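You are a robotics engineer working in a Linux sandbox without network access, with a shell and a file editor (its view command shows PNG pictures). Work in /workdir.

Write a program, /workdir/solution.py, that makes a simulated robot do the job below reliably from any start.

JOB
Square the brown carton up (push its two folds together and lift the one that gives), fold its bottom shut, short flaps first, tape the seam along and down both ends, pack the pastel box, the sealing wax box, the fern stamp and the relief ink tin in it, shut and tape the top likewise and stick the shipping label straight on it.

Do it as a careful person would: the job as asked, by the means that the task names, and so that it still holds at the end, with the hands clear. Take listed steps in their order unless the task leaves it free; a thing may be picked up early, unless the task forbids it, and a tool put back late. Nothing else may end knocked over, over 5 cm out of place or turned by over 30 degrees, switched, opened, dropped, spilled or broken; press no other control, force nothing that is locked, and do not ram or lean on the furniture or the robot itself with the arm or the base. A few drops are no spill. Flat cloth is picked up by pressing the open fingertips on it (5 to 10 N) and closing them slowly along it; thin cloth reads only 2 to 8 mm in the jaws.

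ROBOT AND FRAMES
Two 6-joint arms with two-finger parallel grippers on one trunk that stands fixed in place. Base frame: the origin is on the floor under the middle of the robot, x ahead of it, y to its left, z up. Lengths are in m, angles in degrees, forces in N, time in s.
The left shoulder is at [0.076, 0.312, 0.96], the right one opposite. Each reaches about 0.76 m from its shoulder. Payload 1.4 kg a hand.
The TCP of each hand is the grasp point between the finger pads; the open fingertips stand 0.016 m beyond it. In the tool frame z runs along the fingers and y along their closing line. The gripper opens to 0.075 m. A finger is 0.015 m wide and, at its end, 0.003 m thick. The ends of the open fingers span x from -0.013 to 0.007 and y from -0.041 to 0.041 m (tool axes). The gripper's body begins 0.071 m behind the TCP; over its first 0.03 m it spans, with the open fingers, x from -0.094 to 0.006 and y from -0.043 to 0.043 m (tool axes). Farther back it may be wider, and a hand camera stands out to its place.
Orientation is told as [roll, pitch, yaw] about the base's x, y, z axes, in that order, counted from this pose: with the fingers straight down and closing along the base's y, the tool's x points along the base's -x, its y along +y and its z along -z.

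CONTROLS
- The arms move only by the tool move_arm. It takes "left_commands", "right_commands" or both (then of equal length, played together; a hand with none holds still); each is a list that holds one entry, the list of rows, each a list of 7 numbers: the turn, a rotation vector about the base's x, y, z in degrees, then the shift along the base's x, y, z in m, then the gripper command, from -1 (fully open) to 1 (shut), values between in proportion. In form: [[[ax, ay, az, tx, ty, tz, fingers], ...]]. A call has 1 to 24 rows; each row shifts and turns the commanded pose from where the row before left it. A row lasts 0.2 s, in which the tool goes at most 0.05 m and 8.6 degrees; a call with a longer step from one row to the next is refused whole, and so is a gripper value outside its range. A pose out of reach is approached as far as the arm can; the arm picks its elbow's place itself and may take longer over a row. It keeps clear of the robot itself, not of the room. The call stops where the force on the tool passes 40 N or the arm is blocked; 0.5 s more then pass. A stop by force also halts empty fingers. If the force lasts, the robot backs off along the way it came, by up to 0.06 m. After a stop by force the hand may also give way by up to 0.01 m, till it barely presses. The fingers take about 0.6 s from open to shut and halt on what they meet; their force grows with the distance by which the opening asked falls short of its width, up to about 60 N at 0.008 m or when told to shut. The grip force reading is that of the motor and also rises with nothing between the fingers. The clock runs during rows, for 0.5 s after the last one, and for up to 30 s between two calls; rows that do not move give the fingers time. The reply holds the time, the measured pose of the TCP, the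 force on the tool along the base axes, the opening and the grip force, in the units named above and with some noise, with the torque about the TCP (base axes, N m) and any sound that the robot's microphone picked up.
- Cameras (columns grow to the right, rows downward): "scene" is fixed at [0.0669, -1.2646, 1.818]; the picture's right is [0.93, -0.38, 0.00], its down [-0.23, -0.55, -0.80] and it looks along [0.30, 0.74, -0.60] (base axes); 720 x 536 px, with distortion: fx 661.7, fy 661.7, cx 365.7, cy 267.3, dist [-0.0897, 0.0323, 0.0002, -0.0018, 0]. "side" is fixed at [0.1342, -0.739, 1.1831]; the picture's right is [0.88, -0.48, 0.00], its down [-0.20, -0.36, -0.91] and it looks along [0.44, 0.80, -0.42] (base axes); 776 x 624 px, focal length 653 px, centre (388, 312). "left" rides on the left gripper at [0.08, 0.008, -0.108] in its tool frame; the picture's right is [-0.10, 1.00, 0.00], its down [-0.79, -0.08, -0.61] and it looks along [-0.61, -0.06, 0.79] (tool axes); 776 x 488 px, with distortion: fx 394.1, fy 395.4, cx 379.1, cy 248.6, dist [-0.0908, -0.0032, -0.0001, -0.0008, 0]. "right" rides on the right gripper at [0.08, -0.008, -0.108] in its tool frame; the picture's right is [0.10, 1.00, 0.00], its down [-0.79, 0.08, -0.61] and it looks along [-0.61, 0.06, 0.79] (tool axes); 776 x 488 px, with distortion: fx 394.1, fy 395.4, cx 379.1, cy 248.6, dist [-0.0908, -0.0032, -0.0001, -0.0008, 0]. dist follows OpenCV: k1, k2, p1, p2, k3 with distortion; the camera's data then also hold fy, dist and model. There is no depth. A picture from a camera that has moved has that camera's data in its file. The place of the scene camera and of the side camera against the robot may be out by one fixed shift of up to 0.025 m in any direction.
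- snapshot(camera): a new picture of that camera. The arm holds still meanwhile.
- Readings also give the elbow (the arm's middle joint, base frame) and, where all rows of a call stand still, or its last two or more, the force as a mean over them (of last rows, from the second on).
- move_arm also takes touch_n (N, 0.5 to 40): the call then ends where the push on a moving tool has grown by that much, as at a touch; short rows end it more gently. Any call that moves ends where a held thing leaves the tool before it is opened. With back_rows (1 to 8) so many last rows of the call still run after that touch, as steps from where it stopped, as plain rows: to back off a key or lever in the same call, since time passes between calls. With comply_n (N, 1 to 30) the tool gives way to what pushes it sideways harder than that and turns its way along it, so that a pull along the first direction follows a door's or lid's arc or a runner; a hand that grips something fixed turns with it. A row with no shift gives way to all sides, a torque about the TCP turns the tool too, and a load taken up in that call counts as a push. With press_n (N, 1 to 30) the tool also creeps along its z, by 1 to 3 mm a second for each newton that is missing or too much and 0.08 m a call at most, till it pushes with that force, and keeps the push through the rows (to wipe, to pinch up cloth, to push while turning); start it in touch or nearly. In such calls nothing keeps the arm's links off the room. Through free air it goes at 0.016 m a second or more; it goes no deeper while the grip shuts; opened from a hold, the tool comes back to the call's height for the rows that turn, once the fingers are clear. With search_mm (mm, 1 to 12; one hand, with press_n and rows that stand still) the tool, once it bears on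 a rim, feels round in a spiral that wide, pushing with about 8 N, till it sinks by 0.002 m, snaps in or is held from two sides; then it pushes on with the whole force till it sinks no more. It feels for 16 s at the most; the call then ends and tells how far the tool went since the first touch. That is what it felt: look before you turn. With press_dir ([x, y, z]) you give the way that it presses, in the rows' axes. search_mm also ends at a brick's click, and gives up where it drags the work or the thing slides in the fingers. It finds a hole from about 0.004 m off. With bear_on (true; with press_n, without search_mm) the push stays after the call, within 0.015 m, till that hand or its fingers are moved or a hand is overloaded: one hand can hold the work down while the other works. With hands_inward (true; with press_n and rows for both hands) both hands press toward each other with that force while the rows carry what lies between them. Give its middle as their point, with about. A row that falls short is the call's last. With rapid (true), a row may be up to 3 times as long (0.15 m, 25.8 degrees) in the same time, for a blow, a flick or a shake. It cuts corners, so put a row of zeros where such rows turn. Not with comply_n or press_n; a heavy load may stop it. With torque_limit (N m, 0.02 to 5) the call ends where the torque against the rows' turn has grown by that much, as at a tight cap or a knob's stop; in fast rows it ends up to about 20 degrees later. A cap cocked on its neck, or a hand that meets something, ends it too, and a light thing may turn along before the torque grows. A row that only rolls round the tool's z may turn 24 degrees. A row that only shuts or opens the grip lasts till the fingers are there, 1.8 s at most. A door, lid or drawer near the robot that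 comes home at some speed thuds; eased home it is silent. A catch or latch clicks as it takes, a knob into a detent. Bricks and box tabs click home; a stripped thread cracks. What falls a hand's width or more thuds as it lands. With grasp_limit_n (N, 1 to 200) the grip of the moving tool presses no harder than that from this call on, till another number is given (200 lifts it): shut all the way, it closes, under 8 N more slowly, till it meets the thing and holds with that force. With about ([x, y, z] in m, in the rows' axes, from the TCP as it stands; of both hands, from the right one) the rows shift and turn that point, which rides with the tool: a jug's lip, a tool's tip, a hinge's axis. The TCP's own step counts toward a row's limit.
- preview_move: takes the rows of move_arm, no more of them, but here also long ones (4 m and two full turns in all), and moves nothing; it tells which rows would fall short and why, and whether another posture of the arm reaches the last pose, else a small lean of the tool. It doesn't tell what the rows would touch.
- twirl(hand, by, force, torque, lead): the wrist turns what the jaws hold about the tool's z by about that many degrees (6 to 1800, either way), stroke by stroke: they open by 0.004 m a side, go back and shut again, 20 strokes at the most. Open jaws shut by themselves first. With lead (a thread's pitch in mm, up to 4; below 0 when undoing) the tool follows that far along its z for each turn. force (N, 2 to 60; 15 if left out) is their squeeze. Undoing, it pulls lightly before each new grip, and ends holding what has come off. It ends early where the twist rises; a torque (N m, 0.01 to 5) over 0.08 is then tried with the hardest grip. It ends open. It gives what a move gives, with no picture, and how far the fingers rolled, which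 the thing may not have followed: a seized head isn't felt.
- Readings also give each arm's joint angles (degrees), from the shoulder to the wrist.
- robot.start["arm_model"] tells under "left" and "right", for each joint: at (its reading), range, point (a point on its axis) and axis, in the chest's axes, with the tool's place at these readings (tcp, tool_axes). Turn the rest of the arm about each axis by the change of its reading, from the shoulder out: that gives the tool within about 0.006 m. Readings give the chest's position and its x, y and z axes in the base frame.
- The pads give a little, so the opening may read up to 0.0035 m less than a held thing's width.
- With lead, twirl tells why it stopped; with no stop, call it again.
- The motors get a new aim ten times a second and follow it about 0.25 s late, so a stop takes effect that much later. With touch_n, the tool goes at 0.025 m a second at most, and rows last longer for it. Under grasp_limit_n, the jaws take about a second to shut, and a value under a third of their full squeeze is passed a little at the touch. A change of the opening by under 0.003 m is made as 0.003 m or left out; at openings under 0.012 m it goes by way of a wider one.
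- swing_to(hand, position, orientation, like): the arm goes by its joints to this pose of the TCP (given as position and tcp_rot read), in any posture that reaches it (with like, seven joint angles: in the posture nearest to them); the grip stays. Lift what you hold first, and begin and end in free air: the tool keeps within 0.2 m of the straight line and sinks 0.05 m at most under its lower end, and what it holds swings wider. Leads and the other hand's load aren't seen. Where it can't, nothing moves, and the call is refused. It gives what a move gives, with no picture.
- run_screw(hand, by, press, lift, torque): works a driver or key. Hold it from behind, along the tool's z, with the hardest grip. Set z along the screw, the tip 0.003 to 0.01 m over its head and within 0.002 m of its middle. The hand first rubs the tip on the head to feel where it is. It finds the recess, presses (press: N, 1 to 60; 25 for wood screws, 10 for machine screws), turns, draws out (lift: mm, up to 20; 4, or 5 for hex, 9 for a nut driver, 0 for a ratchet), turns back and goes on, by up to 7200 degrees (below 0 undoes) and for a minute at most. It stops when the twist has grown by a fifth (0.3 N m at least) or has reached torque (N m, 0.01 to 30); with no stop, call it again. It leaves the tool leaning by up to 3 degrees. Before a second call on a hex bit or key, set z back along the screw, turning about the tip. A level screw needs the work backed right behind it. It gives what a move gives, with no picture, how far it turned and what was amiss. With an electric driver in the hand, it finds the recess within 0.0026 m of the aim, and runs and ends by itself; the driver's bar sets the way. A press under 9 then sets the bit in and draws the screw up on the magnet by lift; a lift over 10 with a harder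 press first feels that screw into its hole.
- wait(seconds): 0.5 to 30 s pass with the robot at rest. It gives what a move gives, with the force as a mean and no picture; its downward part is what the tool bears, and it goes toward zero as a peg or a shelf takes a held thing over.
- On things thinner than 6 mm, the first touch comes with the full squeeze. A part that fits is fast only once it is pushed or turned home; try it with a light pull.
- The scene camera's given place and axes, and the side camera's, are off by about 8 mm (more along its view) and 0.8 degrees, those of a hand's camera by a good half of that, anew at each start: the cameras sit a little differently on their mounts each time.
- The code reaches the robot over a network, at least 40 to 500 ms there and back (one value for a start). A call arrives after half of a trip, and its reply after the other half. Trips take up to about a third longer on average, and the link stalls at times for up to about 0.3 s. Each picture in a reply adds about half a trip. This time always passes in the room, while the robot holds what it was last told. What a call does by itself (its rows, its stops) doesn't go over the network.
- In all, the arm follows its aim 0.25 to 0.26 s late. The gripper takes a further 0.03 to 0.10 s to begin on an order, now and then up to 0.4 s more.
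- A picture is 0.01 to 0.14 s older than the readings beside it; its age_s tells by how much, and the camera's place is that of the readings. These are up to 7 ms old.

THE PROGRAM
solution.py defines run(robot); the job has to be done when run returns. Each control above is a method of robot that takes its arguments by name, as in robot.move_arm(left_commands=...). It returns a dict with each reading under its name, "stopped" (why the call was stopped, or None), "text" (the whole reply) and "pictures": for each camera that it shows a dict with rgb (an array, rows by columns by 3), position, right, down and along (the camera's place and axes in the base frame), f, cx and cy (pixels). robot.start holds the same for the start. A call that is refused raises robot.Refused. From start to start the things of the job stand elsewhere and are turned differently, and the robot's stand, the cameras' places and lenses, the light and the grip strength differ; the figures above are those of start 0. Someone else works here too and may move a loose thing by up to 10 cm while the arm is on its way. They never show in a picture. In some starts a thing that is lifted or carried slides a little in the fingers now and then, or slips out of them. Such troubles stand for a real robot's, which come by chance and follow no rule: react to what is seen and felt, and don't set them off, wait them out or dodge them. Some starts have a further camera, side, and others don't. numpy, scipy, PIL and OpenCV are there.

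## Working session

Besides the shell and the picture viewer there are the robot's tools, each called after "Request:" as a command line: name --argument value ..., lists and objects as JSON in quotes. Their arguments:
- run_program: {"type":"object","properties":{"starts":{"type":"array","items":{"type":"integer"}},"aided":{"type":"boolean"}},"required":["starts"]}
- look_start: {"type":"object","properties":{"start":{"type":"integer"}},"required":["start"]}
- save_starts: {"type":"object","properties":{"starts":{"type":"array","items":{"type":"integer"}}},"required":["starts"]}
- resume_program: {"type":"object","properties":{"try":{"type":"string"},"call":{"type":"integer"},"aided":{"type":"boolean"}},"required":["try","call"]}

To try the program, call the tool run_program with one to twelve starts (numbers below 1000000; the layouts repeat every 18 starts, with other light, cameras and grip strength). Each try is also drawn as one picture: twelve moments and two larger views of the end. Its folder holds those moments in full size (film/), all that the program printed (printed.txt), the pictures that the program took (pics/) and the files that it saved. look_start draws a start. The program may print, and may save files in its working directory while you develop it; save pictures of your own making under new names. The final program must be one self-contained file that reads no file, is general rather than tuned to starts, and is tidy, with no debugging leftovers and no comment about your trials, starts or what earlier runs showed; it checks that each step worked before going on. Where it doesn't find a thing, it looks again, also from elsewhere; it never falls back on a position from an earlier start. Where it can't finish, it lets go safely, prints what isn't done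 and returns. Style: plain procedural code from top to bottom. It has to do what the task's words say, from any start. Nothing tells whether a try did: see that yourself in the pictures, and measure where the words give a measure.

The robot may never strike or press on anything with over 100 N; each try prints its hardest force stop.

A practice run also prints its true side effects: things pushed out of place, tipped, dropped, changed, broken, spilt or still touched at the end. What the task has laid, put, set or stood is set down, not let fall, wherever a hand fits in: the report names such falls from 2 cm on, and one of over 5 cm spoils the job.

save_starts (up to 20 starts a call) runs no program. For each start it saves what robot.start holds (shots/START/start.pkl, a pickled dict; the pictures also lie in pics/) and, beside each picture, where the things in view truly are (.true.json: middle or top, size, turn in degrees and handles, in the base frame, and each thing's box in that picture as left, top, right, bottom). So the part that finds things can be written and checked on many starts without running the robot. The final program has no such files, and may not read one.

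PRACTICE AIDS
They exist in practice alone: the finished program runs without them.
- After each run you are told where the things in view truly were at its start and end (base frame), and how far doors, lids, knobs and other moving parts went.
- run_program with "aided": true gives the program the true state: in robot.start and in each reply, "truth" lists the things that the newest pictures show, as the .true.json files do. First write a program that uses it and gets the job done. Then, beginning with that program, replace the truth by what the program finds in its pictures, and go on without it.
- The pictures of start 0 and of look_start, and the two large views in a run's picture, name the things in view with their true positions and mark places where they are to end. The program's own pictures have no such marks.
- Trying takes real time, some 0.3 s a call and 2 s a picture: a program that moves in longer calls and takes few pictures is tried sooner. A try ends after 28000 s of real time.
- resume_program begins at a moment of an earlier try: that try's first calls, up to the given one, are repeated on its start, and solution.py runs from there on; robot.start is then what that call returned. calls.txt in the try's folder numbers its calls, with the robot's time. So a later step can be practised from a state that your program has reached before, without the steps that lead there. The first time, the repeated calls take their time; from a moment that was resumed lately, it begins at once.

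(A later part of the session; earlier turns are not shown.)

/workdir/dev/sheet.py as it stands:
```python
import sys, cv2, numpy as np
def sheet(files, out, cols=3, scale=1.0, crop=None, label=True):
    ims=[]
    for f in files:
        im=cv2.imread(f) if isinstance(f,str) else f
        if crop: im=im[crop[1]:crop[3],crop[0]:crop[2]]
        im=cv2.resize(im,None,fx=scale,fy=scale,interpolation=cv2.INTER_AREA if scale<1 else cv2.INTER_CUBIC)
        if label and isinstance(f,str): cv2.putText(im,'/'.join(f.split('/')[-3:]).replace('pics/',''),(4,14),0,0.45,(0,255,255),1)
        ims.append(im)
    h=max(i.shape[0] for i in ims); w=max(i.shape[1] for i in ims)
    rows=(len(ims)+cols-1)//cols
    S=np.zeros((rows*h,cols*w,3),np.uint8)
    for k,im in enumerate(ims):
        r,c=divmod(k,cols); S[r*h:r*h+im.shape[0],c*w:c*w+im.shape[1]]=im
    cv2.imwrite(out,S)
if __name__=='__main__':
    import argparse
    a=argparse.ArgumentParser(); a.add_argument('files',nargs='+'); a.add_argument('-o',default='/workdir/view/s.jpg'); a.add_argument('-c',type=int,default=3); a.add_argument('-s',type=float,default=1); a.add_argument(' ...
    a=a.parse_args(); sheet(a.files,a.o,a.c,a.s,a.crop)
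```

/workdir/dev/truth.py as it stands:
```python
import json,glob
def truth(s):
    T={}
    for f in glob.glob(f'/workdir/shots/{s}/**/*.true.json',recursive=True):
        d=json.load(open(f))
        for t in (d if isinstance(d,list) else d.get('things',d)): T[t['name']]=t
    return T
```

```bash
cd /workdir; cat p/3_finding.py p/4_goods.py
```

```text
# ---------------------------------------------------------------- finding things

def find_table(pictures):
    """Spots of the blue table's near right corner and of the white board's foot, with y along the front edge."""
    P = grid(np.array([0.4, -0.1, 0]), (0.55, 0.8), 0.004)
    blue = cv2.morphologyEx(is_blue(mosaic(pictures, P)).astype(np.uint8), cv2.MORPH_OPEN, np.ones((6, 6)))
    P = P[blue > 0]
    if len(P) < 2000:
        raise Trouble("the table is not in sight")
    found = []
    for yaw in np.arange(-60, 60, 1.0):
        depths, widths, _ = (P @ about(Z, yaw)).T
        spot = beside(yaw * Z, np.percentile(depths, 0.4) - 0.002, np.percentile(widths, 0.5))
        raster = at(spot, vector(np.arange(-3, 125)[:, None] * 0.004, np.arange(0, 0.9, 0.01), 0))
        colour = mosaic(pictures, raster)
        blue, white = is_blue(colour), colour.min(-1) > 4.85
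        front = (blue[6] & ~white[0] & (colour[0, :, 0] > colour[0, :, 2] - 0.1)).sum()
        foot = (blue[60:-5] & white[65:]).sum(1)
        found.append((front + foot.max(), *spot, 0.238 + 0.004 * foot.argmax() if foot.max() > 12 else 0.38))
    found = np.array(found)
    _, *spot, depth = found[np.convolve(found[:, 0], np.hanning(7), "same").argmax()]
    return np.array(spot), beside(spot, depth, 0)


def facing(depth, aside):
    """A spot on the table at a depth, to the left of the carton by a distance."""
    return beside(g.table, depth, within(g.table, origin(g.carton["spot"]))[1] + aside)


def find_flat_carton(pictures):
    """Finds the flat carton as a card-coloured oblong on the table."""
    best = (0,)
    for turn in np.arange(-45, 46, 3):
        P = grid(beside(g.table, 0.2, 0.35, turn), (0.42, 0.56), 0.005, 0.01)
        colour = mosaic(pictures, P)
        card = like(colour, BROWN) * (within(g.table, P)[..., 0] > -0.01) - 0.3 - is_blue(colour)
        card = (card * (norm(colour - UNSEEN) > 0.001)).astype(np.float32)
        score = 2 * cv2.boxFilter(card, -1, (70, 49), normalize=False)
        score -= cv2.boxFilter(card, -1, (76, 55), normalize=False)
        i, j = np.unravel_index(score[28:-28, 38:-38].argmax(), (len(P) - 56, P.shape[1] - 76))
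        best = max(best, (score[i + 28, j + 38], *P[i + 28, j + 38, :2], g.table[2] + turn))
    if best[0] < 700:
        raise Trouble("the flat carton is not in sight")
    return np.array(best[1:])


def find_mount(pictures):
    """How a hand's camera sits, from the fingertips in its pictures: mean error and a factor of its spread."""
    picture, spread = pictures[0], np.repeat([0.003, 0.4], 3)
    steady = np.percentile([norm(np.hypot(*np.gradient(p["log"], axis=(0, 1)))) for p in pictures], 35, 0)
    steady = cv2.GaussianBlur(np.sqrt(steady).astype(np.float32), (0, 0), 0.8)
    corners = np.array([(0.005, 0.0085, -0.007), (0.005, 0.0024, 0.0155), (0.003, 0, 0.017), (-0.009, 0, 0.016)])
    rim = np.vstack([np.linspace(a, b, 12) for a, b in zip(corners, corners[1:])]) + picture["width"] / 2 * Y
    shifts = options(*[np.arange(-30, 30.1, 0.5)] * 2).T
    tips, found = rim[18] * [[1, 1, 1], [1, -1, 1]], []
    for side in (1, -1):
        uv = pixel(picture, rim * [1, side, 1], picture["told"])
        found.append(uv[18] + shifts[sample(steady, uv + shifts[:, None]).sum(1).argmax()])

    def cost(x):
        pose = picture["told"][0] + (x * spread)[:3], rot((x * spread)[3:]) @ picture["told"][1]
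        return np.r_[(pixel(picture, tips, pose) - found).ravel() / 1.5, x]

    best = least_squares(cost, np.zeros(6))
    if best.cost > 12:
        return np.zeros(6), np.diag(spread)
    return best.x * spread, spread[:, None] * np.linalg.cholesky(np.linalg.inv(best.jac.T @ best.jac))


def calibrate(pictures):
    """Finds the errors of both arms and of all cameras from pictures of the flat carton."""
    spot, arms = g.carton["spot"], dict(g.arm)
    mounts = {hand: find_mount([picture for picture in pictures if picture["hand"] == hand]) for hand in SIDE}
    insides = [like(picture["log"], BROWN) for picture in pictures]
    turns = rot(options(np.arange(-9, 9.1, 0.7), np.arange(-9, 9.1, 0.7), (-6, -3, 0, 3, 6)).T)
    for picture, inside in zip(pictures, insides):
        eye, R = picture["pose"]
        P, N, _ = outline(carton_solids(), eye, 0.012)
        trials = R @ turns @ R.T
        best = agreement(picture, inside, eye + (P - eye) @ trials, N @ trials, 0.008).argmax()
        picture["pose"] = eye, trials[best] @ R

    def model(x):
        for hand, (offset, shift, give, mount) in zip(SIDE, (np.split(part, (6, 9, 12)) for part in np.split(x[:36], 2))):
            arm = {"offset": offset * [1, 1, 1, 3, 3, 3], "give": arms[hand]["give"] + 0.04 * give,
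                   "mount": mounts[hand][0] + mounts[hand][1] @ mount}
            rest = np.array([0, 20, 90, 70, 90, 0.0])
            drift = forward(hand, rest + joint_error(arm, rest))[0] - forward(hand, rest)[0]
            g.arm[hand] = {**arm, "shift": 0.005 * shift - drift}
        g.scene_error = x[36:42] * np.repeat([0.012, 0.6], 3)
        g.carton["spot"] = spot + x[42:] * [0.04, 0.04, 4]
        for picture in pictures:
            picture["pose"] = camera_pose(picture)
        return carton_solids()

    _, in_sight, on_edge = fit(pictures, insides, carton_solids(), model, 45, (14, 9, 5, 3))
    for hand in SIDE:
        g.want[hand] = (*pose_of(hand, g.q[hand]), ZERO)
    return in_sight, on_edge


def top_cues(name, colour):
    """For the top of a thing: a measure in which it stands out from all around it, and its own mark."""
    red, green, blue = np.moveaxis(colour, -1, 0)
    if name == "relief ink tin":
        return 1.5 * blue - 0.75 * red, (blue - red - 0.5) / 0.6 * (blue > 4.8)
    if name == "hub":
        return red - 1.5 * green + 0.5 * blue, redness(colour) / 4
    if name == "label":
        return np.minimum(red, blue), np.minimum(red, blue) - 4.95
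    marks = {"pastel box": (np.minimum(red, blue) - green - 0.08) / 0.25,
             "sealing wax box": (np.minimum(red - green, 2 * (red - green) - green + blue) - 0.25) / 0.3,
             "fern stamp": np.minimum(green - blue - 0.15, 0.16 - red + green) / 0.12}
    return red, marks[name]


def find_top(name, pictures, spot, half, base=0):
    """The spot of a thing that lies within half of another spot, found by its top; None if it is not there."""
    length, width, height = {**GOODS, "label": LABEL, "hub": (0.074, 0.074, 0.054)}[name]
    turns = np.arange(0, 180, 10.0) if length > width else [0]
    for cell in (0.003, 0.001):
        rim = round((np.hypot(length, width) / 2 + 0.01) / cell)
        P = grid(spot, np.array(half) + rim * cell, cell, base + height)
        measure, mark = top_cues(name, mosaic(pictures, P))
        found = []
        for turn in turns:
            u, v, _ = np.moveaxis(grid(np.array([0, 0, -turn]), [rim * cell] * 2, cell), -1, 0)
            sides = np.array([u - length / 2, -u - length / 2, v - width / 2, -v - width / 2])
            out = sides.max(0) if length > width else np.hypot(u, v) - width / 2
            inner = np.clip(0.5 - out / cell, 0, 1)
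            band = (np.abs(out) < 0.008) * (sides >= sides.max(0))
            steps = np.array([cv2.filter2D(measure, -1, b * inner / (b * inner).sum() - b * (1 - inner) / (b * (1 - inner)).sum())
                              for b in band])
            score = np.minimum(steps, 0.9).mean(0) + np.minimum(steps.min(0), 0.5)
            score *= np.minimum(cv2.filter2D(np.clip(mark, 0, 1).astype(np.float32), -1, inner / inner.sum()) / 0.08, 1)
            score = (score * (within(g.board, P)[..., 0] < 0.06))[rim:-rim, rim:-rim]
            found.append((score.max(), *P[rim:-rim, rim:-rim].reshape(-1, 3)[score.argmax(), :2], spot[2] + turn))
        score, *spot = max(found)
        spot, half, turns = np.array(spot), (0.006, 0.006), np.arange(-9, 9.1, 1.5) if length > width else [0]
    corners = at(spot, options((-1, 1), (-1, 1), [1]).T * (length / 2 + 0.003, width / 2 + 0.003, base + height))
    cut_off = name in GOODS and np.any([seen(picture, corners)[1] for picture in pictures], 0).sum() < 3
    return spot if score > 0.3 and not cut_off else None


def red_parts(spot):
    """The handle and the hub of the lying gun as solids."""
    hub = beside(spot, *HUB[:2])
    return [block(spot, (0.066, 0, GUN_HEIGHT), (0.064, 0.0107, 0.014))] + [
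        block(hub + turn * Z, (GUN_HEIGHT + 0.0235) * Z, (0.036, 0.0063, 0.001)) for turn in range(0, 180, 20)]


def find_gun(pictures, spot, half):
    """The spot of the gun, if its hub lies within half of another spot: under the end of its handle."""
    hub = find_top("hub", pictures, spot, half)
    if hub is None:
        return None
    spots = vector(hub[0], hub[1], spot[2] + np.arange(-70, 71, 2))[:, None]
    handle = mosaic(pictures, at(spots, np.linspace((0.01, 0, 0.04), (0.12, 0, 0.04), 12) - HUB))
    roller = mosaic(pictures, at(spots, ROLLER - HUB + options((-0.005, 0.005), (-0.005, 0.005), [0.056]).T))
    score = redness(handle).mean(1) + np.clip(4.4 - roller.max(-1), 0, 0.5).mean(1)
    hub = spots[np.convolve(score, np.hanning(7), "same").argmax(), 0]
    return fit_gun(pictures, beside(hub, *-HUB[:2]))


def fit_gun(pictures, spot):
    """The spot of the gun if it lies close to a spot, else None."""
    def moved(x):
        return beside(hub + x * [0.004, 0.004, 3], *-HUB[:2])

    insides = [redness(picture["log"]) for picture in pictures]
    hub = rough_fit(pictures, insides, red_parts(spot), beside(spot, *HUB[:2]), 0.018, 0.008)
    x, in_sight, on_edge = fit(pictures, insides, red_parts(moved(ZERO)), lambda x: red_parts(moved(x)), 3, (12, 7, 4))
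    log("   gun fit", in_sight, on_edge, x)
    return moved(x) if on_edge.sum() > max(15, 0.45 * in_sight.sum()) else None


def fit_carton(pictures, reach, state):
    """Seeks the carton in a state within reach of its spot: the share of its outline that is found, and its state."""
    carton, insides = {**g.carton, **state}, [like(picture["log"], BROWN) for picture in pictures]
    carton["spot"] = rough_fit(pictures, insides, carton_solids(**carton), carton["spot"], reach, 0.014)
    flat = carton["square"] < 10

    def changed(x):
        return {**carton, "spot": carton["spot"] + x[:3] * [0.01, 0.01, 5],
                "square": carton["square"] + x[3] * (0.3 if flat else 2 if carton["foot"] else 7),
                "flaps": carton["flaps"] + x[4:] * 7 * (carton["flaps"] > 0)}

    x, in_sight, on_edge = fit(pictures, insides, carton_solids(**carton), lambda x: carton_solids(**changed(x)), 8,
                               (16, 9, 4))
    log("   fit", in_sight, on_edge, round(on_edge.sum() / max(in_sight.sum(), 80), 2))
    return on_edge.sum() / max(in_sight.sum(), 80), changed(x)


def locate_carton(*hands):
    """Finds the carton in the likeliest of the states that it may be in; tells how far it is from the first.

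    The given hands look from good postures, and from others if that does not do.
    """
    def seek_within(reach, turns=(0,)):
        for number, state in enumerate(states):
            for turn in turns:
                share, carton = fit_carton(pictures, reach, {**state, "spot": state["spot"] + turn * Z})
                found.append((share - 0.03 * (number > 0) - 0.05 * (turn != 0), len(found), carton))

    states, points, found = [{**g.carton, **state} for state in g.states], carton_points(**g.states[0]), []
    pictures = [picture for hand in hands for picture in look(hand, points)]
    pictures += [shoot(camera) for camera in ("left", "right", "scene") if camera not in hands]
    seek_within(0.04)
    if max(found)[0] < 0.75:
        seek_within(0.12)
    if max(found)[0] < 0.62 and hands:
        pictures, found = [picture for hand in hands for picture in look(hand, points, 2, 0.4, 0.6)], []
        park(*hands)
        pictures.append(shoot("scene"))
        seek_within(0.14, (0, 60, -60))
    share, _, carton = max(found)
    moved = norm((carton["spot"] - states[0]["spot"]) * [1, 1, 0.002])
    if share < (0.3 if moved < 0.012 else 0.52):
        raise Trouble("the carton is not where it should be")
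    g.carton, g.states = carton, [{}]
    return moved


def seek(finder, hand, spot, reach):
    """Finds a thing near a spot: from where a hand is, else from other postures."""
    found = finder([shoot(hand)], spot, (0.04, 0.04))
    for count, half in ((2, reach), (4, 2 * reach)):
        if found is None:
            pictures = look(hand, grid(spot, (half, half), half / 3).reshape(-1, 3), count, 0.28, 0.6)
            found = finder(pictures + [shoot("scene")], spot, (half, half))
    if found is None:
        raise Trouble("a thing is not in sight")
    return found


def survey():
    """Calibrates arms and cameras on the flat carton, and finds all the things."""
    pictures = [shoot("scene")]
    g.eye = pictures[0]["pose"][0]
    park("left", "right")
    pictures.append(shoot("scene"))
    g.table, board = find_table(pictures)
    g.board = beside(g.table, min(within(g.table, origin(board))[0] - 0.02, 0.38), 0)
    g.carton = {**FLAT, "spot": find_flat_carton(pictures)}
    zones = {"left": (facing(0.22, 0.26), (0.22, 0.26)), "right": (facing(0.24, -0.28), (0.2, 0.16))}
    for hand, count in (("right", 2), ("left", 4)):
        pictures += look(hand, carton_points(), 6, 0.33, 0.56)
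        if sum(picture["hand"] == hand for picture in pictures) < 3:
            raise Trouble("the " + hand + " camera cannot be brought to the carton")
        pictures += look(hand, grid(*zones[hand], 0.04).reshape(-1, 3), count, 0.33, 0.6)
        park(hand)
    pictures.append(shoot("scene"))
    calibrate(pictures[1:])
    g.table, g.board = find_table(pictures[1:])

    def first(finder, hand, turn=0):
        spot, half = zones[hand]
        found = finder(pictures[1:], spot + turn * Z, np.add(half, 0.06))
        return seek(finder, hand, spot + turn * Z, 0.16) if found is None else found

    g.gun = g.home = first(find_gun, "right", 10)
    g.goods = {name: first(partial(find_top, name), "left") for name in GOODS}
    g.feeder = first(partial(find_top, "label"), "left")
    g.feeder[2] = g.table[2] + wrap(g.feeder[2] - g.table[2], 180)


# ---------------------------------------------------------------- handling the goods

def best(choices, score, what, least=0):
    """The row of choices with the best score."""
    if not (score >= least).any():
        raise Trouble("no way within reach to " + what)
    return choices[score.argmax()]


def grip_pose(name, spot, turn, lean, tilt, packing=False):
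    """The hand on one of the goods: at its middle, or for packing high up and near one end."""
    length, _, height = GOODS[name]
    back = (length / 2 - 0.017) * (packing and name != "relief ink tin")
    tips = height - 0.011 if packing else max(height - 0.017, 0.005)
    R = leaning(0, lean) @ about(X, tilt)
    p = vector(-back, 0, tips + 0.016 * cosd(lean) + 0.007 * sind(lean) + 0.02 * np.abs(sind(tilt)))
    return place(spot + vector(0, 0, turn), (p, R))


def grips(hand, name, spot, packing=False):
    """Ways to grip one of the goods, as rows (turn, lean, tilt), and their scores for a spot or each of a stack."""
    tin = name == "relief ink tin"
    turns = range(0, 360, 15) if tin else np.add.outer((0, 180), [0] if packing else (-16, -8, 0, 8, 16)).ravel()
    if packing:
        turn, lean, tilt = options(turns, (0, 4) if tin else (17, 20, 23), [0])
    else:
        turn, lean, tilt = options(np.r_[turns, (90, 270) * (name == "fern stamp")], np.r_[0:49:6, 52, 56],
                                   range(-18, 19, 6))
    pose = grip_pose(name, spot[..., None, :], turn, lean, tilt, packing)
    score = rate([{hand: pose}, {hand: raised(pose, 0.04)}], surroundings([name]), TABLE_TOP, jaws_for(name))
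    doubt = 0.1 * np.abs(tilt) + 0.02 * lean + 0.1 * np.abs(wrap(turn, 90)) * (not tin)
    return np.c_[turn, lean, tilt], np.where(score > 0, np.maximum(np.minimum(score, 5) - doubt + 3, 0.1), score)


def jaws_for(name):
    return min(GOODS[name][1] + 0.028, 0.075)


def holds(hand, low, high):
    if not low < opening(hand) < high:
        raise Trouble("the hand does not hold what it should")


def pick(hand, name, packing=False):
    """Lifts one of the goods a little."""
    for _ in range(4):
        spot = g.goods[name]
        grip = best(*grips(hand, name, spot, packing), "grip the " + name)
        travel(**{hand: hover(hand, grip_pose(name, spot, *grip, packing))}, jaws={hand: jaws_for(name)})
        watch = g.want[hand]
        found = seek(partial(find_top, name), hand, spot, 0.13)
        found[2] = spot[2] + wrap(found[2] - spot[2], 180) * (name != "relief ink tin")
        g.goods[name] = found
        if norm((found - spot) * [1, 1, 0.001]) < 0.015 and g.want[hand] is watch:
            break
    else:
        raise Trouble("the " + name + " is not where it was seen")
    pose = grip_pose(name, g.goods[name], *grip, packing)
    go(**{hand: raised(pose, 0.03)}, step=0.025)
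    settle(hand, within=0.003)
    go(**{hand: pose}, step=0.012)
    go(jaws={hand: 0}, grasp_limit_n=18)
    length, width, _ = GOODS[name]
    holds(hand, width - 0.005, length + 0.003)
    g.held = SimpleNamespace(hand=hand, name=name, grip=grip, pose=pose, spot=g.goods.pop(name), width=opening(hand))
    go(**{hand: raised(pose, 0.035)}, step=0.015)


def hover(hand, pose):
    """A pose from which the camera sees what the hand would grip at another, leaning no more than reach demands."""
    out = np.cross(unit((pose[0] - shoulder(hand)) * [1, 1, 0]), Z)
    p, R = pose[0] + 0.088 * unit(Z - 2 * pose[1][:, 2]), about(out, np.arange(0, 40, 3.0)) @ pose[1]
    return p, R[np.argmax(np.minimum(ease(hand, (p, R)), 5))]


def carry(pose):
    """Takes what is held through free air."""
    length, width, _ = GOODS[g.held.name]
    g.carried[g.held.hand] = np.array([(x, 0, 0.012, width / 2) for x in (-length / 3, length / 3)])
    travel(**{g.held.hand: pose})


def let_go():
    """Opens the hand that has one of the goods, if that is still in it."""
    hand, width = g.held.hand, g.held.width
    holds(hand, width - 0.006, 1)
    g.held, g.carried[hand] = None, np.zeros((0, 4))
    go(jaws={hand: min(width + 0.014, 0.075)}, rows=3, grasp_limit_n=200)


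def set_down(spot, pose):
    """Sets what is held down at a spot, with the hand at a pose."""
    hand, name = g.held.hand, g.held.name
    carry(raised(pose, 0.035))
    go(**{hand: raised(pose, -0.001)}, step=0.012)
    let_go()
    g.goods[name] = spot
    go(**{hand: raised(pose, 0.045)}, step=0.025)


def put_back(tips):
    """Sets what is held down where it was taken.  If it has left the hand at its place in tips, finds it again."""
    held = g.held
    if held and opening(held.hand) > held.width - 0.006:
        set_down(held.spot, held.pose)
    elif held:
        g.held, g.carried[held.hand] = None, np.zeros((0, 4))
        if g.carton["lying"] or (np.abs(within(g.carton["spot"], tips[held.hand])[:2]) > (0.06, 0.095)).any():
            g.goods[held.name] = spot = np.r_[tips[held.hand][:2], held.spot[2]]
            g.goods[held.name] = seek(partial(find_top, held.name), held.hand, spot, 0.13)


def free_spots(hand, name, spots):
    """Scores of spots as places to set one of the goods down."""
    corners = at(spots[:, None], options((-0.5, 0, 0.5), (-0.5, 0.5), [0.3]).T * GOODS[name])
    gap = distance(corners, surroundings([name]) + carton_solids()).min(1)
    return np.minimum(400 * (gap - 0.025), 400 * (within(g.table, corners)[..., 0].min(1) - 0.015))


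def shift():
    """Sets one of the goods down where the left hand can take it: if the left hand does so, out of the way."""
    ways = [(min(grips(hand, name, g.goods[name])[1].max(), 1.5 + 4 * (hand == "left")), g.goods[name][1], hand, name)
            for name in waiting() for hand in SIDE]
    if not ways:
        return
    hand, name = max(ways)[2:]
    other = OTHER[hand]
    if g.want[other][0][1] * SIDE[other] < 0.28:
        park(other)
    pick(hand, name)
    turn, lean, tilt = g.held.grip
    x, y, yaw = options(np.arange(0.24, 0.62, 0.025), np.arange(0.21, 0.56, 0.03) if hand == "left" else np.arange(-0.2, 0.1, 0.025),
                        (-30, -15, 0, 15, 30))
    spots = vector(x, y, yaw + azimuth(vector(x, y, 0) - shoulder(hand)))
    score = free_spots(hand, name, spots)
    spots, score = spots[score > 0], score[score > 0]
    pose = grip_pose(name, spots, 0, lean, tilt)
    score = np.minimum(score, rate([{hand: pose}, {hand: raised(pose, 0.035)}], surroundings([name]), TABLE_TOP, 0.075))
    spots, score = spots[np.argsort(-score)[:150]], np.sort(score)[::-1][:150]
    score = np.minimum(score, grips("left", name, spots, hand == "left")[1].max(1))
    aside = np.abs(wrap(spots[:, 2] - azimuth(origin(spots) - shoulder(hand))))
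    spot = best(spots, np.where(score > 0, np.minimum(score, 6) + 6 - 12 * np.abs(spots[:, 1] - 0.3) - 0.02 * aside, -1), "set the " + name + " down")
    set_down(spot + 90 * Z * (turn % 180 == 90), grip_pose(name, spot, 0, lean, tilt))


def waiting():
    """The goods that do not yet lie ready for packing."""
    return [name for name, spot in g.goods.items() if spot[1] < 0.2 or grips("left", name, spot, True)[1].max() < 1]


def clear_goods():
    """Moves the goods out of the carton's way, to where the left hand can take them for packing."""
    for _ in range(12):
        if not waiting():
            return
        attempt(shift)
    raise Trouble("the goods are in the way")
```

```bash
cd /workdir; ls runs/081_start63 | grep -v -E 'shot|mark'; ls runs/081_start63/film; grep -E "^==|RETRY|  heard" runs/081_start63/log.txt; cat v/show.py; cat v/lib.py
```

```text
calls.txt
film
film.png
log.txt
pics
printed.txt
solution.py
00_0s.png
01_84s.png
02_257s.png
03_405s.png
04_604s.png
05_769s.png
06_949s.png
07_1074s.png
08_1184s.png
09_1328s.png
10_1490s.png
11_1546s.png
== 1 survey  t=0.0 real=0
== 2 clear_goods  t=93.8 real=324
== 3 ready_gun  t=207.8 real=513
== 4 square_up  t=225.8 real=550
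== 5 lay_for_standing  t=318.6 real=746
== 6 stand_up  t=360.1 real=843
== 7 turn_to  t=404.7 real=933
== 8 fold_short_flaps  t=433.1 real=992
== 9 turn_to  t=486.8 real=1121
== 10 fold_long_flaps  t=531.0 real=1194
RETRY shut_and_tape the long flaps do not stay down
== 11 turn_to  t=604.0 real=1361
== 12 fold_long_flaps  t=604.0 real=1361
== 13 tape_seam  t=661.5 real=1465
   heard ['rip', 'rip'] ['rip', 'rip', 'rip', 'rip', 'rip', 'rip', 'rip', 'rip', 'rip', 'rip', 'rip'] ['rip', 'rip']
== 14 topple  t=800.7 real=1772
== 15 stand_up  t=892.0 real=1981
== 16 pack pastel box t=930.4 real=2058
== 17 pack sealing wax box t=959.0 real=2116
== 18 pack fern stamp t=985.9 real=2170
== 19 pack relief ink tin t=1014.9 real=2231
== 20 turn_to  t=1039.1 real=2287
== 21 fold_short_flaps  t=1062.4 real=2336
== 22 turn_to  t=1119.1 real=2494
== 23 fold_long_flaps  t=1171.4 real=2585
== 24 tape_seam  t=1218.4 real=2714
   heard ['rip', 'snap', 'rip'] ['rip', 'rip', 'rip', 'rip', 'rip', 'rip', 'rip', 'rip', 'rip'] ['rip', 'rip', 'snap', 'rip']
RETRY shut_and_tape the tape does not hold the flaps from end to end
== 25 tape_seam  t=1393.0 real=3149
   heard ['rip', 'snap', 'rip'] ['rip', 'rip', 'rip', 'rip', 'rip', 'rip', 'rip', 'rip', 'rip', 'rip', 'rip'] ['rip', 'rip', 'snap', 'rip']
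RETRY shut_and_tape the tape does not hold the flaps from end to end
== DEADLINE
exec(open('/workdir/v/lib.py').read())
start(0)
ims=[]
for n in sys.argv[2:]:
    cam,raw,rep,st,tr=pickle.load(open(f'/workdir/runs/{sys.argv[1]}/shot{int(n):03d}.pkl','rb')); im=cv2.imdecode(raw['rgb'],1)[...,::-1].copy()
    if cam=='scene': im=im[150:450,150:600]
    ims.append(im)
tile(ims,'t2',min(3,len(ims)),640)
import sys,pickle,glob,json,time,os
sys.path.insert(0,'/workdir/dev')
from truth import truth
from sheet import sheet
for f in sorted(glob.glob('/workdir/p/[1-8]*.py')): exec(compile(open(f).read(),f,'exec'))
np.set_printoptions(precision=3,suppress=True,linewidth=170)
def start(s):
    class R_: start=pickle.load(open(f'/workdir/shots/{s}/start.pkl','rb'))
    begin(R_); return R_.start
def bgr(L): return np.clip(np.exp(L)-10,0,255).astype(np.uint8)[...,::-1].copy()
def dots(im,uv,col,r=1):
    for p in np.reshape(uv,(-1,2)): cv2.circle(im,tuple(int(round(x*8)) for x in np.clip(p,-999,3000)),int(8*r),col,-1,cv2.LINE_AA,3)
    return im
def load(f,keep=True):
    """develop a recorded shot; keep=True keeps the present calibration/cast"""
    cam,raw,rep,st,tr=pickle.load(open(f,'rb')); raw=dict(raw); raw['rgb']=cv2.imdecode(raw['rgb'],1)
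    if keep: st={k:v for k,v in st.items() if k in('way','load','carried','q','want')}
    g.__dict__.update(st); g.reply=rep; pic=develop(raw,cam); pic['truth']=tr; return pic
def shots(run): return sorted(glob.glob(f'/workdir/runs/{run}/shot*.pkl'))
def overlay(pic,solids,col=(0,255,0),im=None):
    im=bgr(pic['log']) if im is None else im; return dots(im,pixel(pic,outline(solids,pic['pose'][0])[0]),col)
def tile(ims,name,cols=3,w=520):
    ims=[cv2.resize(i,(w,int(w*0.66)),interpolation=cv2.INTER_AREA) for i in ims]
    while len(ims)%cols: ims.append(ims[0]*0)
    cv2.imwrite(f'/workdir/view/{name}.jpg',np.vstack([np.hstack(ims[i:i+cols]) for i in range(0,len(ims),cols)]),[1,85])
def run_data(run):
    start(0); g.arm,g.scene_error,g.carton,g.cast,g.table=pickle.load(open(f'/workdir/runs/{run}/cal.pkl','rb')); pics=[load(f) for f in shots(run)]
    tr={}
    for p in pics[::-1]: tr.update(p['truth'])
    return pics,tr
```

```bash
cd /workdir; W=230 dev/lg 081_start63 24 24; echo; W=230 dev/lg 081_start63 13 13 | grep -E "roller|TEXT"
```

```text
== 24 tape_seam  t=1218.4 real=2714
t1246.1 R 413,-620,816 e-2,-3,0/0 F1,0,-3 m12 w60.5 
t1246.8 R 413,-618,812 e-2,-2,-4/0 F0,0,-1 m12 w60.5 
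t1247.6 R 414,-618,814 e-1,-2,-2/0 F1,0,-2 m12 w60.5 
t1250.1 R 408,-618,743 e-1,-2,2/0 F1,0,-2 m11 w60.5 
t1250.9 R 410,-614,740 e0,2,-1/0 F0,0,-1 m11 w60.5 
t1251.7 R 408,-616,739 e-2,0,-2/0 F1,0,-3 m11 w60.5 
t1252.5 R 410,-617,742 e1,-1,1/0 F0,0,0 m11 w60.5 
t1254.3 R 411,-618,743 e1,-2,2/1 F0,0,0 m11 w21.8 
   roll shift 1.6000000000000945 0.4117756
t1255.9 R 411,-617,804 e3,0,-2/0 F0,0,0 m12 w21.8 
t1260.5 L 413,-168,912 e0,0,-1/0 F0,0,0 m-1 
   LOCATED 451,-216,40 sq94 fl55,51,90,90 moved2 err 2,1,0.1 th87
t1266.7 L 407,-163,863 e-5,7,-10/2 F0,1,1 m5  | c449,-216,772 psi40 th87 bt55 ft53
t1267.9 L 408,-163,857 e-4,6,-9/2 F0,0,-3 m6 w56.7  | c449,-216,772 psi40 th87 bt64 ft64
t1269.1 L 407,-162,846 e-6,7,-10/2 F0,0,-6 m7 w43.5  | c449,-216,772 psi40 th87 bt77 ft77
t1270.3 L 405,-163,834 e-7,7,-9/2 F0,0,-8 m8 w43.4  | c449,-216,772 psi40 th87 
t1271.5 L 406,-162,834 e-6,7,-9/2 F0,0,-9 m8 w43.4 
t1279.8 R 633,-420,937 e-1,1,4/1 F2,1,1 m13 w21.8 
t1280.8 R 634,-422,910 e-1,1,4/0 F1,0,1 m12 w21.8 
      roller -1,-132,-1 true -4,-133,5
   roll shift -0.799999999999891 0.5830977
t1282.0 R 635,-424,903 e-1,0,4/1 F2,0,2 m12 w21.8 
      roller -2,-132,-6 true -4,-133,1
t1283.4 R 628,-414,898 e-1,-1,-1/0 F0,3,2 m14 w21.8 
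      roller -1,-119,-10 true -5,-124,-6
   TEXT ['heard: rip']
t1284.8 R 627,-412,898 e-2,1,-3/1 F-1,4,2 m15 w21.8 
      roller -1,-117,-9 true -6,-123,-4
   TEXT ['heard: snap, rip']
t1286.2 R 628,-411,915 e-2,1,-8/1 F-2,4,2 m15 w21.8 
      roller 0,-116,8 true -6,-122,13
   TEXT ['heard: rip']
t1287.6 R 628,-411,940 e-2,2,-7/1 F-2,4,2 m14 w21.8 
      roller 1,-116,32 true -3,-122,37
t1288.8 R 629,-413,952 e0,0,-2/0 F1,0,1 m13 w21.8 
      roller 1,-123,43 true -3,-122,48
t1290.7 R 620,-406,980 e-4,0,-7/1 F2,1,1 m15 w21.8 
      roller -3,-122,60 true -8,-122,64
t1292.7 R 608,-387,1013 e-1,-2,-2/0 F2,1,1 m19 w21.8 
      roller 1,-121,76 true -3,-121,82
t1294.9 R 576,-351,1025 e-2,-1,1/0 F2,1,0 m23 w21.8 
      roller 0,-89,78 true -5,-89,84
t1296.1 R 577,-351,1005 e0,-3,-7/1 F1,1,-1 m23 w21.8 
      roller 0,-90,58 true -7,-89,65
   TEXT ['heard: rip']
t1296.9 R 576,-351,1004 e1,-5,-7/1 F1,1,-4 m23 w21.8 
      roller 0,-91,56 true -6,-89,64
t1297.9 R 572,-346,1006 e2,-7,2/2 F1,2,-6 m23 w21.8 
      roller 2,-88,62 true -5,-86,64
   TEXT ['heard: rip, rip']
t1300.7 R 531,-297,1009 e2,-4,2/2 F0,1,-6 m28 w21.8 
      roller 4,-32,63 true -3,-28,64
t1302.1 L 417,-157,862 e1,1,-1/0 F0,-1,0 m24 w43.7 
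t1304.5 L 469,-123,859 e1,3,1/0 F0,-1,0 m15 
t1305.3 L 471,-132,847 e5,2,6/1 F0,-2,-1 m15 
t1306.1 L 464,-136,839 e-2,-1,-1/0 F0,-1,-1 m15 
t1307.5 L 463,-135,827 e-3,-1,-2/1 F0,-1,-9 m15 
   TEXT ['heard: rip, rip']
t1311.3 R 469,-226,1020 e1,-3,1/2 F-1,0,-5 m40 w21.8 
      roller 1,32,63 true -7,35,64
   TEXT ['heard: rip, rip, rip']
t1315.9 R 396,-141,1027 e0,-2,0/1 F0,1,-6 m29 w21.8 
      roller -3,91,63 true -7,97,65
t1317.1 R 392,-131,1032 e-1,2,3/0 F-1,-1,1 m29 w21.8 
      roller 3,98,68 true -3,102,67
t1319.7 R 357,-92,1036 e0,0,5/1 F1,0,-1 m25 w21.8 
      roller 3,100,79 true -3,105,78
t1323.0 R 309,-38,1003 e0,2,1/0 F3,0,-2 m21 w21.8 
      roller -1,117,70 true -7,123,68
t1325.6 R 284,-4,963 e1,2,0/1 F1,0,0 m19 w21.8 
      roller 0,130,53 true -8,135,48
t1327.0 R 283,-4,944 e0,1,0/1 F0,0,0 m18 w21.8 
      roller -1,127,37 true -9,132,32
t1328.0 L 460,-137,827 e-6,-3,-2/1 F0,0,-10 m15 R 288,-14,941 e0,-3,0/2 F5,-1,-3 m17 w21.8 
      roller -6,112,38 true -13,120,33
   TEXT ['heard: rip']
t1329.2 L 456,-136,826 e-10,-2,-2/2 F0,0,-10 m15 R 293,-13,938 e2,-3,0/2 F5,-3,-2 m17 w21.8 
      roller -2,111,34 true -7,120,29
   TEXT ['heard: rip']
t1330.5 R 294,-12,923 e2,-3,0/1 F4,-4,-1 m15 w21.8 
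      roller 0,111,19 true -7,119,14
   TEXT ['heard: snap, rip']
t1331.7 R 294,-14,906 e0,-3,0/1 F5,-4,-2 m9 w21.8 
      roller 0,112,1 true -7,120,-6
t1332.9 L 458,-137,827 e-8,-3,-2/2 F1,-1,-10 m15 R 297,-15,909 e-1,0,3/1 F2,0,-2 m9 w21.8 
      roller 5,123,-4 true -5,121,-10
t1334.5 R 307,-31,933 e0,0,4/1 F1,0,-1 m13 w21.8 
      roller 3,129,1 true -7,130,-5
t1336.1 R 321,-49,946 e1,0,4/1 F-1,0,0 m12 w21.8 
      roller 2,131,1 true -5,131,-4
t1338.0 R 338,-72,958 e-1,1,4/1 F6,2,-8 m12 w21.8 
      roller 0,133,1 true -8,131,-2
t1339.2 R 327,-60,953 e-1,-1,-1/1 F-1,0,2 m13 w21.8 
      roller -3,150,-4 true -9,148,-7
   heard ['rip', 'snap', 'rip'] ['rip', 'rip', 'rip', 'rip', 'rip', 'rip', 'rip', 'rip', 'rip'] ['rip', 'rip', 'snap', 'rip']
   TEXT ['heard: snap']
t1341.2 R 328,-58,1059 e-2,0,3/1 F0,-1,0 m31 w21.8 
      roller 2,152,102 true -4,154,99
t1342.5 L 458,-137,832 e-8,-3,-1/1 F0,0,-1 m15 
t1344.8 L 491,-135,914 e-1,0,4/0 F0,0,0 m1 
t1347.4 R 502,-268,1080 e0,-1,-2/1 F0,0,0 m33 w21.8 
      roller -3,-2,127 true -7,-5,128
t1349.4 R 571,-442,1062 e-2,-1,2/0 F1,0,1 m14 w21.8 
t1356.2 R 408,-618,806 e0,-1,0/1 F0,0,-1 m12 w21.8 
t1357.4 R 408,-617,762 e0,0,1/1 F0,0,0 m12 w21.8 
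t1358.8 R 408,-618,741 e0,-1,2/1 F0,0,-1 m12 w21.8 
t1360.0 R 408,-619,742 e-1,-2,1/1 F0,0,0 m12 w21.8 
t1362.0 R 408,-619,742 e0,-2,1/1 F0,0,-1 m12 w59.8 
t1363.4 R 407,-618,811 e-1,-1,-5/1 F-1,0,1 m12 w59.8 
t1364.3 L 486,-130,898 e-1,1,-1/1 F0,-1,0 m2 
t1368.4 L 376,-120,1050 e2,3,-2/1 F-1,0,2 m9 
   LOCATED 451,-215,40 sq92 fl90,87,91,90 moved1 err 2,1,0.3 th87
RETRY shut_and_tape the tape does not hold the flaps from end to end
t1373.0 L 377,-119,1051 e2,0,1/1 F0,0,0 m9 
t1374.1 L 377,-119,1050 e2,1,0/1 F0,-1,0 m9 w12.0 
t1375.9 L 360,-88,1098 e0,0,-1/1 F-1,0,1 m8 w12.0 
t1376.9 R 409,-622,812 e1,-3,-1/1 F0,0,0 m11 w59.8 
t1378.2 R 409,-622,811 e1,-3,-2/1 F0,0,0 m11 
t1380.2 R 405,-652,860 e-3,0,-2/1 F0,0,1 m14 
t1386.5 L 290,302,991 e0,2,1/0 F0,-1,0 m19  | c450,-216,772 psi40 th87 
t1390.5 R 208,-475,989 e0,1,-1/0 F0,0,1 m18 
t1393.0 L 319,18,1050 e-1,0,0/0 F0,0,0 m27  | c449,-216,772 psi40 th87 
   LOCATED 451,-215,39 sq93 fl91,89,91,90 moved2 err 1,1,-0.3 th87
   spot tape the carton [ 0.45 -0.22 39.33] 3.154408420683908

      roller -1,-129,-6 true -5,-128,0
      roller -1,-130,-7 true -3,-128,-1
   TEXT ['heard: rip']
      roller -1,-120,-7 true -7,-121,-1
      roller -2,-117,-5 true -7,-121,1
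   TEXT ['heard: rip']
      roller 0,-117,9 true -6,-122,13
   TEXT ['heard: rip']
      roller 0,-117,32 true -7,-121,38
      roller 1,-125,44 true -3,-124,50
      roller 1,-129,58 true -8,-129,63
      roller 2,-119,76 true -2,-118,82
      roller -1,-89,75 true -8,-88,82
      roller -2,-91,58 true -8,-89,67
   TEXT ['heard: rip']
      roller -1,-92,55 true -8,-91,63
   TEXT ['heard: rip']
      roller 3,-87,62 true -2,-85,63
   TEXT ['heard: rip, rip']
      roller 4,-32,63 true -1,-29,64
   TEXT ['heard: rip, rip']
      roller -1,32,63 true -5,35,64
   TEXT ['heard: rip, rip, rip, rip']
      roller -3,91,63 true -4,98,65
      roller 1,98,66 true 0,104,65
      roller 2,100,76 true 0,109,75
      roller 1,117,72 true -1,127,69
      roller 0,130,55 true 0,141,51
      roller -1,126,38 true -3,137,33
      roller -7,108,41 true -7,120,37
   TEXT ['heard: rip']
      roller -3,106,36 true -5,119,31
      roller 0,106,19 true -1,120,13
   TEXT ['heard: rip']
      roller -1,107,0 true -2,121,-6
      roller 8,122,-5 true 4,121,-10
      roller 1,128,-1 true 0,127,-5
      roller 3,133,0 true 1,131,-4
      roller 3,134,1 true 0,133,-1
      roller -3,148,-6 true -3,146,-9
   TEXT ['heard: snap']
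      roller 2,150,103 true 1,150,102
      roller -4,-1,126 true -7,-6,127
```

View /workdir/runs/081_start63/film/11_1546s.png

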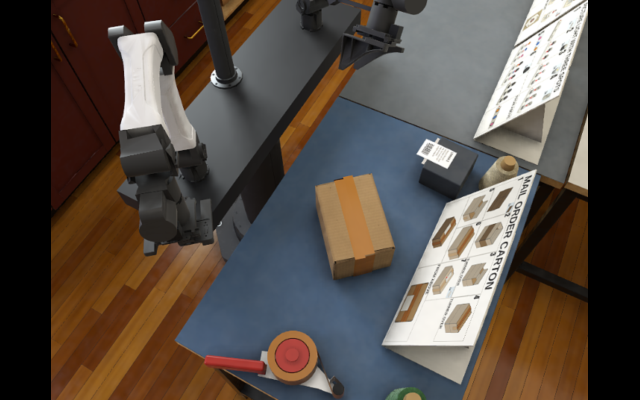

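```bash
cd /workdir; grep -E "^==|RETRY|  heard" runs/081_start61/log.txt; cat runs/081_start61/printed.txt | cut -c1-200 | head -30; W=200 dev/lg 081_start61 11 12 | head -120
```

```text
== 1 survey  t=0.0 real=0
== 2 clear_goods  t=96.6 real=328
== 3 ready_gun  t=208.1 real=500
== 4 square_up  t=230.9 real=544
== 5 lay_for_standing  t=334.9 real=756
== 6 stand_up  t=334.9 real=763
== 7 turn_to  t=376.9 real=846
== 8 fold_short_flaps  t=376.9 real=846
== 9 turn_to  t=446.7 real=993
== 10 fold_long_flaps  t=495.7 real=1076
== 11 tape_seam  t=544.0 real=1178
RETRY shut_and_tape an arm fell short of its way: stopped in row 3 (right hand): the arm was blocked; the commanded pose is now the measured one
RETRY shut_and_tape an arm fell short of its way: stopped in row 3 (right hand): the arm was blocked; the commanded pose is now the measured one
== 12 tape_seam  t=698.0 real=1508
RETRY shut_and_tape an arm fell short of its way: stopped in row 10 (right hand): the arm was blocked; the commanded pose is now the measured one
== 13 slide_to  t=831.1 real=1802
== 14 tape_seam  t=883.8 real=1898
shut and tape: an arm fell short of its way: stopped in row 3 (right hand): the arm was blocked; the commanded pose is now the measured one
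While withdrawing: an arm fell short of its way: stopped in row 3 (right hand): the arm was blocked; the commanded pose is now the measured one
While withdrawing: an arm fell short of its way: stopped in row 3 (right hand): the arm was blocked; the commanded pose is now the measured one
While withdrawing: an arm fell short of its way: stopped in row 6 (right hand): the arm was blocked; the commanded pose is now the measured one
shut and tape: an arm fell short of its way: stopped in row 3 (right hand): the arm was blocked; the commanded pose is now the measured one
While withdrawing: an arm fell short of its way: stopped in row 3 (right hand): the arm was blocked; the commanded pose is now the measured one
While withdrawing: an arm fell short of its way: stopped in row 3 (right hand): the arm was blocked; the commanded pose is now the measured one
shut and tape: an arm fell short of its way: stopped in row 10 (right hand): the arm was blocked; the commanded pose is now the measured one
While withdrawing: an arm fell short of its way: stopped in row 3 (right hand): the arm was blocked; the commanded pose is now the measured one
While withdrawing: an arm fell short of its way: stopped in row 3 (right hand): the arm was blocked; the commanded pose is now the measured one
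While withdrawing: an arm fell short of its way: stopped in row 13 (right hand): the arm was blocked; the commanded pose is now the measured one
Traceback (most recent call last):
  File "solution.py", line 2298, in run
    job()
    ~~~^^
  File "solution.py", line 2277, in job
    close_end()
    ~~~~~~~~~^^
  File "solution.py", line 2265, in close_end
    attempt(shut_and_tape)
    ~~~~~~~^^^^^^^^^^^^^^^
  File "solution.py", line 2212, in attempt
    return step(*args)
  File "solution.py", line 2254, in shut_and_tape
    tape_seam()
    ~~~~~~~~~^^
== 11 tape_seam  t=544.0 real=1178
t555.9 R 441,-169,1016 e-1,3,3/1 F0,0,0 m40 
t560.6 R 500,-621,815 e-3,1,-1/0 F-1,0,1 m8 w59.8 
t563.3 R 505,-618,741 e-2,0,0/0 F1,0,-1 m7 w59.8 
t564.3 R 509,-617,739 e1,1,-2/0 F-1,0,1 m7 w59.8 
t565.4 R 507,-621,742 e0,-3,1/0 F0,0,0 m7 w59.8 
t566.4 R 505,-614,738 e-2,4,-3/1 F-1,0,1 m7 w59.8 
t568.7 R 506,-615,738 e-1,4,-3/1 F-1,0,2 m7 w21.8 
   roll shift 3.2000000000000846 0.5355189
t571.0 R 504,-617,805 e0,3,-1/0 F-1,0,0 m8 w21.8 
t575.4 L 415,-104,977 e0,0,-4/1 F0,0,-1 m-4 
   LOCATED 460,-141,48 sq88 fl52,54,90,86 moved2 err 3,0,-0.0 th87
t579.0 L 417,-105,979 e2,-1,-2/0 F0,-1,-1 m-4 
t580.0 L 416,-105,978 e1,-1,-3/0 F0,0,0 m-4 
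t581.0 L 415,-104,989 e0,-1,8/1 F0,0,0 m-4 
t582.8 L 414,-98,932 e-2,4,-9/1 F-1,1,2 m7  | c457,-141,841 psi49 th87 bb53 fb56
t584.2 L 414,-98,929 e-1,4,-6/1 F0,0,-3 m8 w57.0  | c458,-140,841 psi48 th87 bb62 fb64
t585.6 L 414,-98,920 e-1,4,-5/1 F0,0,-6 m10 w43.8  | c457,-140,841 psi48 th87 bb74 fb76
t587.1 L 414,-97,908 e-1,5,-3/1 F0,0,-8 m12 w43.6  | c458,-140,841 psi48 th87 bb86 fb87
t588.5 L 414,-97,905 e-1,5,-6/1 F-1,0,-9 m12 w43.6  | c458,-140,841 psi48 th87 
t598.0 R 672,-315,1004 e1,3,1/1 F-1,-1,-1 m9 w21.8 
t599.3 R 674,-317,978 e0,2,2/0 F0,-1,0 m9 w21.8 
      roller 2,-133,-4 true 8,-134,9
   roll shift -1.9999999999998839 0.50536895
t600.8 R 673,-321,975 e0,-1,5/1 F0,0,0 m10 w21.8 
      roller 0,-134,-5 true 3,-136,7
t602.5 R 663,-313,966 e-1,-1,-4/1 F-2,2,-1 m15 w21.8 
      roller -2,-116,-10 true 0,-122,1
   TEXT ['heard: rip']
t604.1 R 661,-310,967 e0,-2,-5/1 F-4,4,-1 m15 w21.8 
      roller -1,-116,-9 true -1,-122,-1
   TEXT ['heard: rip']
t605.7 R 662,-311,991 e0,-2,-3/2 F-3,4,0 m13 w21.8 
      roller -1,-116,16 true -1,-122,26
   TEXT ['heard: rip']
t607.3 R 663,-309,1005 e1,-1,-7/1 F-4,4,0 m11 w21.8  | c458,-140,842 psi48 th87 
      roller 0,-116,30 true 2,-122,39
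t609.2 R 665,-310,1021 e2,-2,0/1 F0,0,-1 m10 w21.8  | c458,-140,841 psi48 th87 
      roller 2,-123,43 true 0,-123,52
t611.2 R 656,-303,1057 e2,0,3/1 F-1,0,-2 m10 w21.8 
      roller 3,-129,63 true 0,-125,73
t613.5 R 634,-285,1078 e2,0,-2/1 F0,0,0 m16 w21.8 
      roller 0,-118,71 true -2,-114,82
t615.9 R 601,-255,1093 e3,0,0/1 F0,0,0 m24 w21.8 
      roller 1,-92,74 true 0,-90,84
t617.1 R 599,-254,1072 e3,0,-10/1 F-1,-1,-1 m24 w21.8 
      roller -1,-86,55 true -2,-85,64
t618.1 R 599,-254,1070 e4,-2,-11/1 F0,0,-3 m24 w21.8 
      roller -2,-87,53 true -3,-84,64
   TEXT ['heard: rip']
t619.3 R 594,-250,1070 e3,-2,-2/1 F0,1,-6 m25 w21.8 
      roller 0,-82,61 true -1,-80,63
   TEXT ['heard: rip, rip']
t622.2 R 551,-211,1074 e2,-2,0/1 F0,1,-7 m30 w21.8 
      roller 0,-30,64 true 1,-27,64
t624.1 L 417,-88,931 e0,2,-3/0 F-1,1,2 m31 w44.0 
t626.8 L 463,-49,928 e-1,1,-2/0 F0,0,0 m20 
t627.8 L 465,-58,911 e2,1,-1/0 F0,-1,-1 m21 
t629.4 L 469,-58,897 e6,1,-2/2 F-1,0,-8 m21 
   TEXT ['heard: rip, rip']
t633.5 R 482,-149,1088 e2,-1,0/1 F-1,0,-5 m43 w21.8 
      roller 1,29,64 true 2,32,64
   TEXT ['heard: rip, rip, rip, rip']
t638.2 R 396,-76,1096 e1,-1,-1/1 F0,1,-6 m46 w21.8 
      roller -2,88,63 true -3,93,65
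   TEXT ['stopped in row 3 (right hand): the arm was blocked; the commanded pose is now the measured one']
t640.2 R 387,-67,1097 e0,0,0/0 F0,1,-5 m46 w21.8 
FAIL Traceback (most recent call last):
<run_path>.Trouble: an arm fell short of its way: stopped in row 3 (right hand): the arm was blocked; the commanded pose is now the measured one
RETRY shut_and_tape an arm fell short of its way: stopped in row 3 (right hand): the arm was blocked; the commanded pose is now the measured one
t641.4 L 470,-60,901 e0,0,-3/1 F0,0,1 m21 
t642.8 L 469,-60,901 e0,0,-3/1 F0,0,1 m21 w12.1 
t646.5 L 484,-26,944 e-2,3,-8/2 F0,0,2 m18 w12.1 
   TEXT ['stopped in row 3 (right hand): the arm was blocked; the commanded pose is now the measured one']
t648.4 R 387,-67,1097 e0,0,0/0 F0,1,-5 m46 w21.8  | c458,-140,842 psi48 th87 
   TEXT ['stopped in row 3 (right hand): the arm was blocked; the commanded pose is now the measured one']
t650.3 R 386,-66,1096 e0,0,0/0 F0,1,-5 m46 w21.8 
   TEXT ['heard: snap', 'stopped in row 6 (right hand): the arm was blocked; the commanded pose is now the measured one']
t653.3 R 315,-114,1207 e0,0,0/0 F1,1,-4 m38 w21.8  | c458,-140,841 psi48 th87 
t658.6 L 290,300,992 e0,0,2/0 F0,0,-2 m16 
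   TEXT ['stopped in row 3 (right hand): the arm was blocked; the commanded pose is now the measured one']
t660.7 R 294,-131,1242 e0,0,0/0 F1,1,-4 m33 w21.8 
RETRY shut_and_tape an arm fell short of its way: stopped in row 3 (right hand): the arm was blocked; the commanded pose is now the measured one
t661.9 L 289,301,992 e-1,2,0/0 F0,0,0 m16 
t663.1 L 289,301,992 e-2,2,0/1 F0,0,0 m16 
t666.9 L 291,332,1039 e0,-1,-2/1 F0,0,2 m4 
   TEXT ['stopped in row 3 (right hand): the arm was blocked; the commanded pose is now the measured one']
t668.8 R 298,-129,1238 e0,0,0/0 F1,1,-4 m34 w21.8 
   TEXT ['stopped in row 3 (right hand): the arm was blocked; the commanded pose is now the measured one']
t670.7 R 305,-128,1236 e0,0,0/0 F0,1,-4 m35 w21.8 
t680.1 R 496,-633,847 e-8,-13,41/8 F11,-1,0 m8 w21.8  | c457,-140,841 psi49 th87 
   SWING right
t682.3 R 502,-619,791 e-2,0,-15/2 F0,0,1 m8 w21.8 
t683.8 R 506,-624,766 e1,-5,5/1 F0,0,0 m8 w21.8 
t685.4 R 504,-622,740 e0,-3,1/1 F0,0,0 m8 w21.8 
t686.9 R 503,-624,741 e-1,-4,0/1 F0,1,1 m8 w21.8 
t688.6 R 502,-622,740 e-2,-3,-1/1 F0,1,1 m8 w59.8 
t690.3 R 501,-620,813 e-3,0,-3/1 F0,0,2 m8 w59.8 
t691.9 L 291,300,991 e1,0,1/0 F0,0,-2 m16  | c457,-140,841 psi48 th87 
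t695.6 R 139,-517,990 e1,-1,0/0 F0,0,-1 m23 
t698.0 L 293,82,1087 e-2,-1,-1/0 F0,1,2 m17  | c458,-140,841 psi48 th87 
   LOCATED 459,-143,49 sq88 fl88,91,90,90 moved2 err 1,-3,0.2 th87
   spot tape the carton [ 0.46  -0.14  48.527] 5.0
== 12 tape_seam  t=698.0 real=1508
t716.2 R 507,-615,816 e0,3,0/0 F-2,0,3 m7 w59.8 
t717.3 R 511,-622,818 e4,-4,2/1 F0,0,1 m7 w59.8 
t718.3 R 502,-613,809 e-5,5,-7/2 F0,0,2 m7 w59.8  | c457,-140,841 psi48 th87 
t719.3 R 505,-618,818 e-2,0,2/0 F-1,0,2 m7 w59.8  | c458,-140,841 psi48 th87 
t722.3 R 502,-619,740 e-3,-1,-1/0 F0,0,0 m6 w59.8 
t723.3 R 506,-618,740 e1,1,-1/0 F0,0,0 m6 w59.8 
t725.3 R 505,-619,740 e0,0,-1/0 F0,0,0 m6 w21.8 
   roll shift 1.6000000000000945 0.58845377
t727.6 R 505,-617,803 e2,2,-3/0 F-1,0,0 m7 w21.8 
t730.4 L 413,-104,983 e-1,-1,2/0 F0,0,1 m-4 
   LOCATED 460,-141,48 sq88 fl89,90,90,90 moved3 err 2,0,0.1 th87
t735.5 L 411,-98,926 e-5,3,-16/2 F-1,1,3 m7 
t736.9 L 409,-92,915 e-7,9,-20/4 F0,0,0 m8 w56.5 
t738.3 L 406,-91,907 e-9,11,-18/4 F1,-1,-5 m10 w43.6 
t739.7 L 406,-91,905 e-10,11,-6/3 F2,-2,-10 m12 w43.6 
t741.1 L 407,-90,905 e-9,12,-7/3 F1,-1,-11 m12 w43.6 
```

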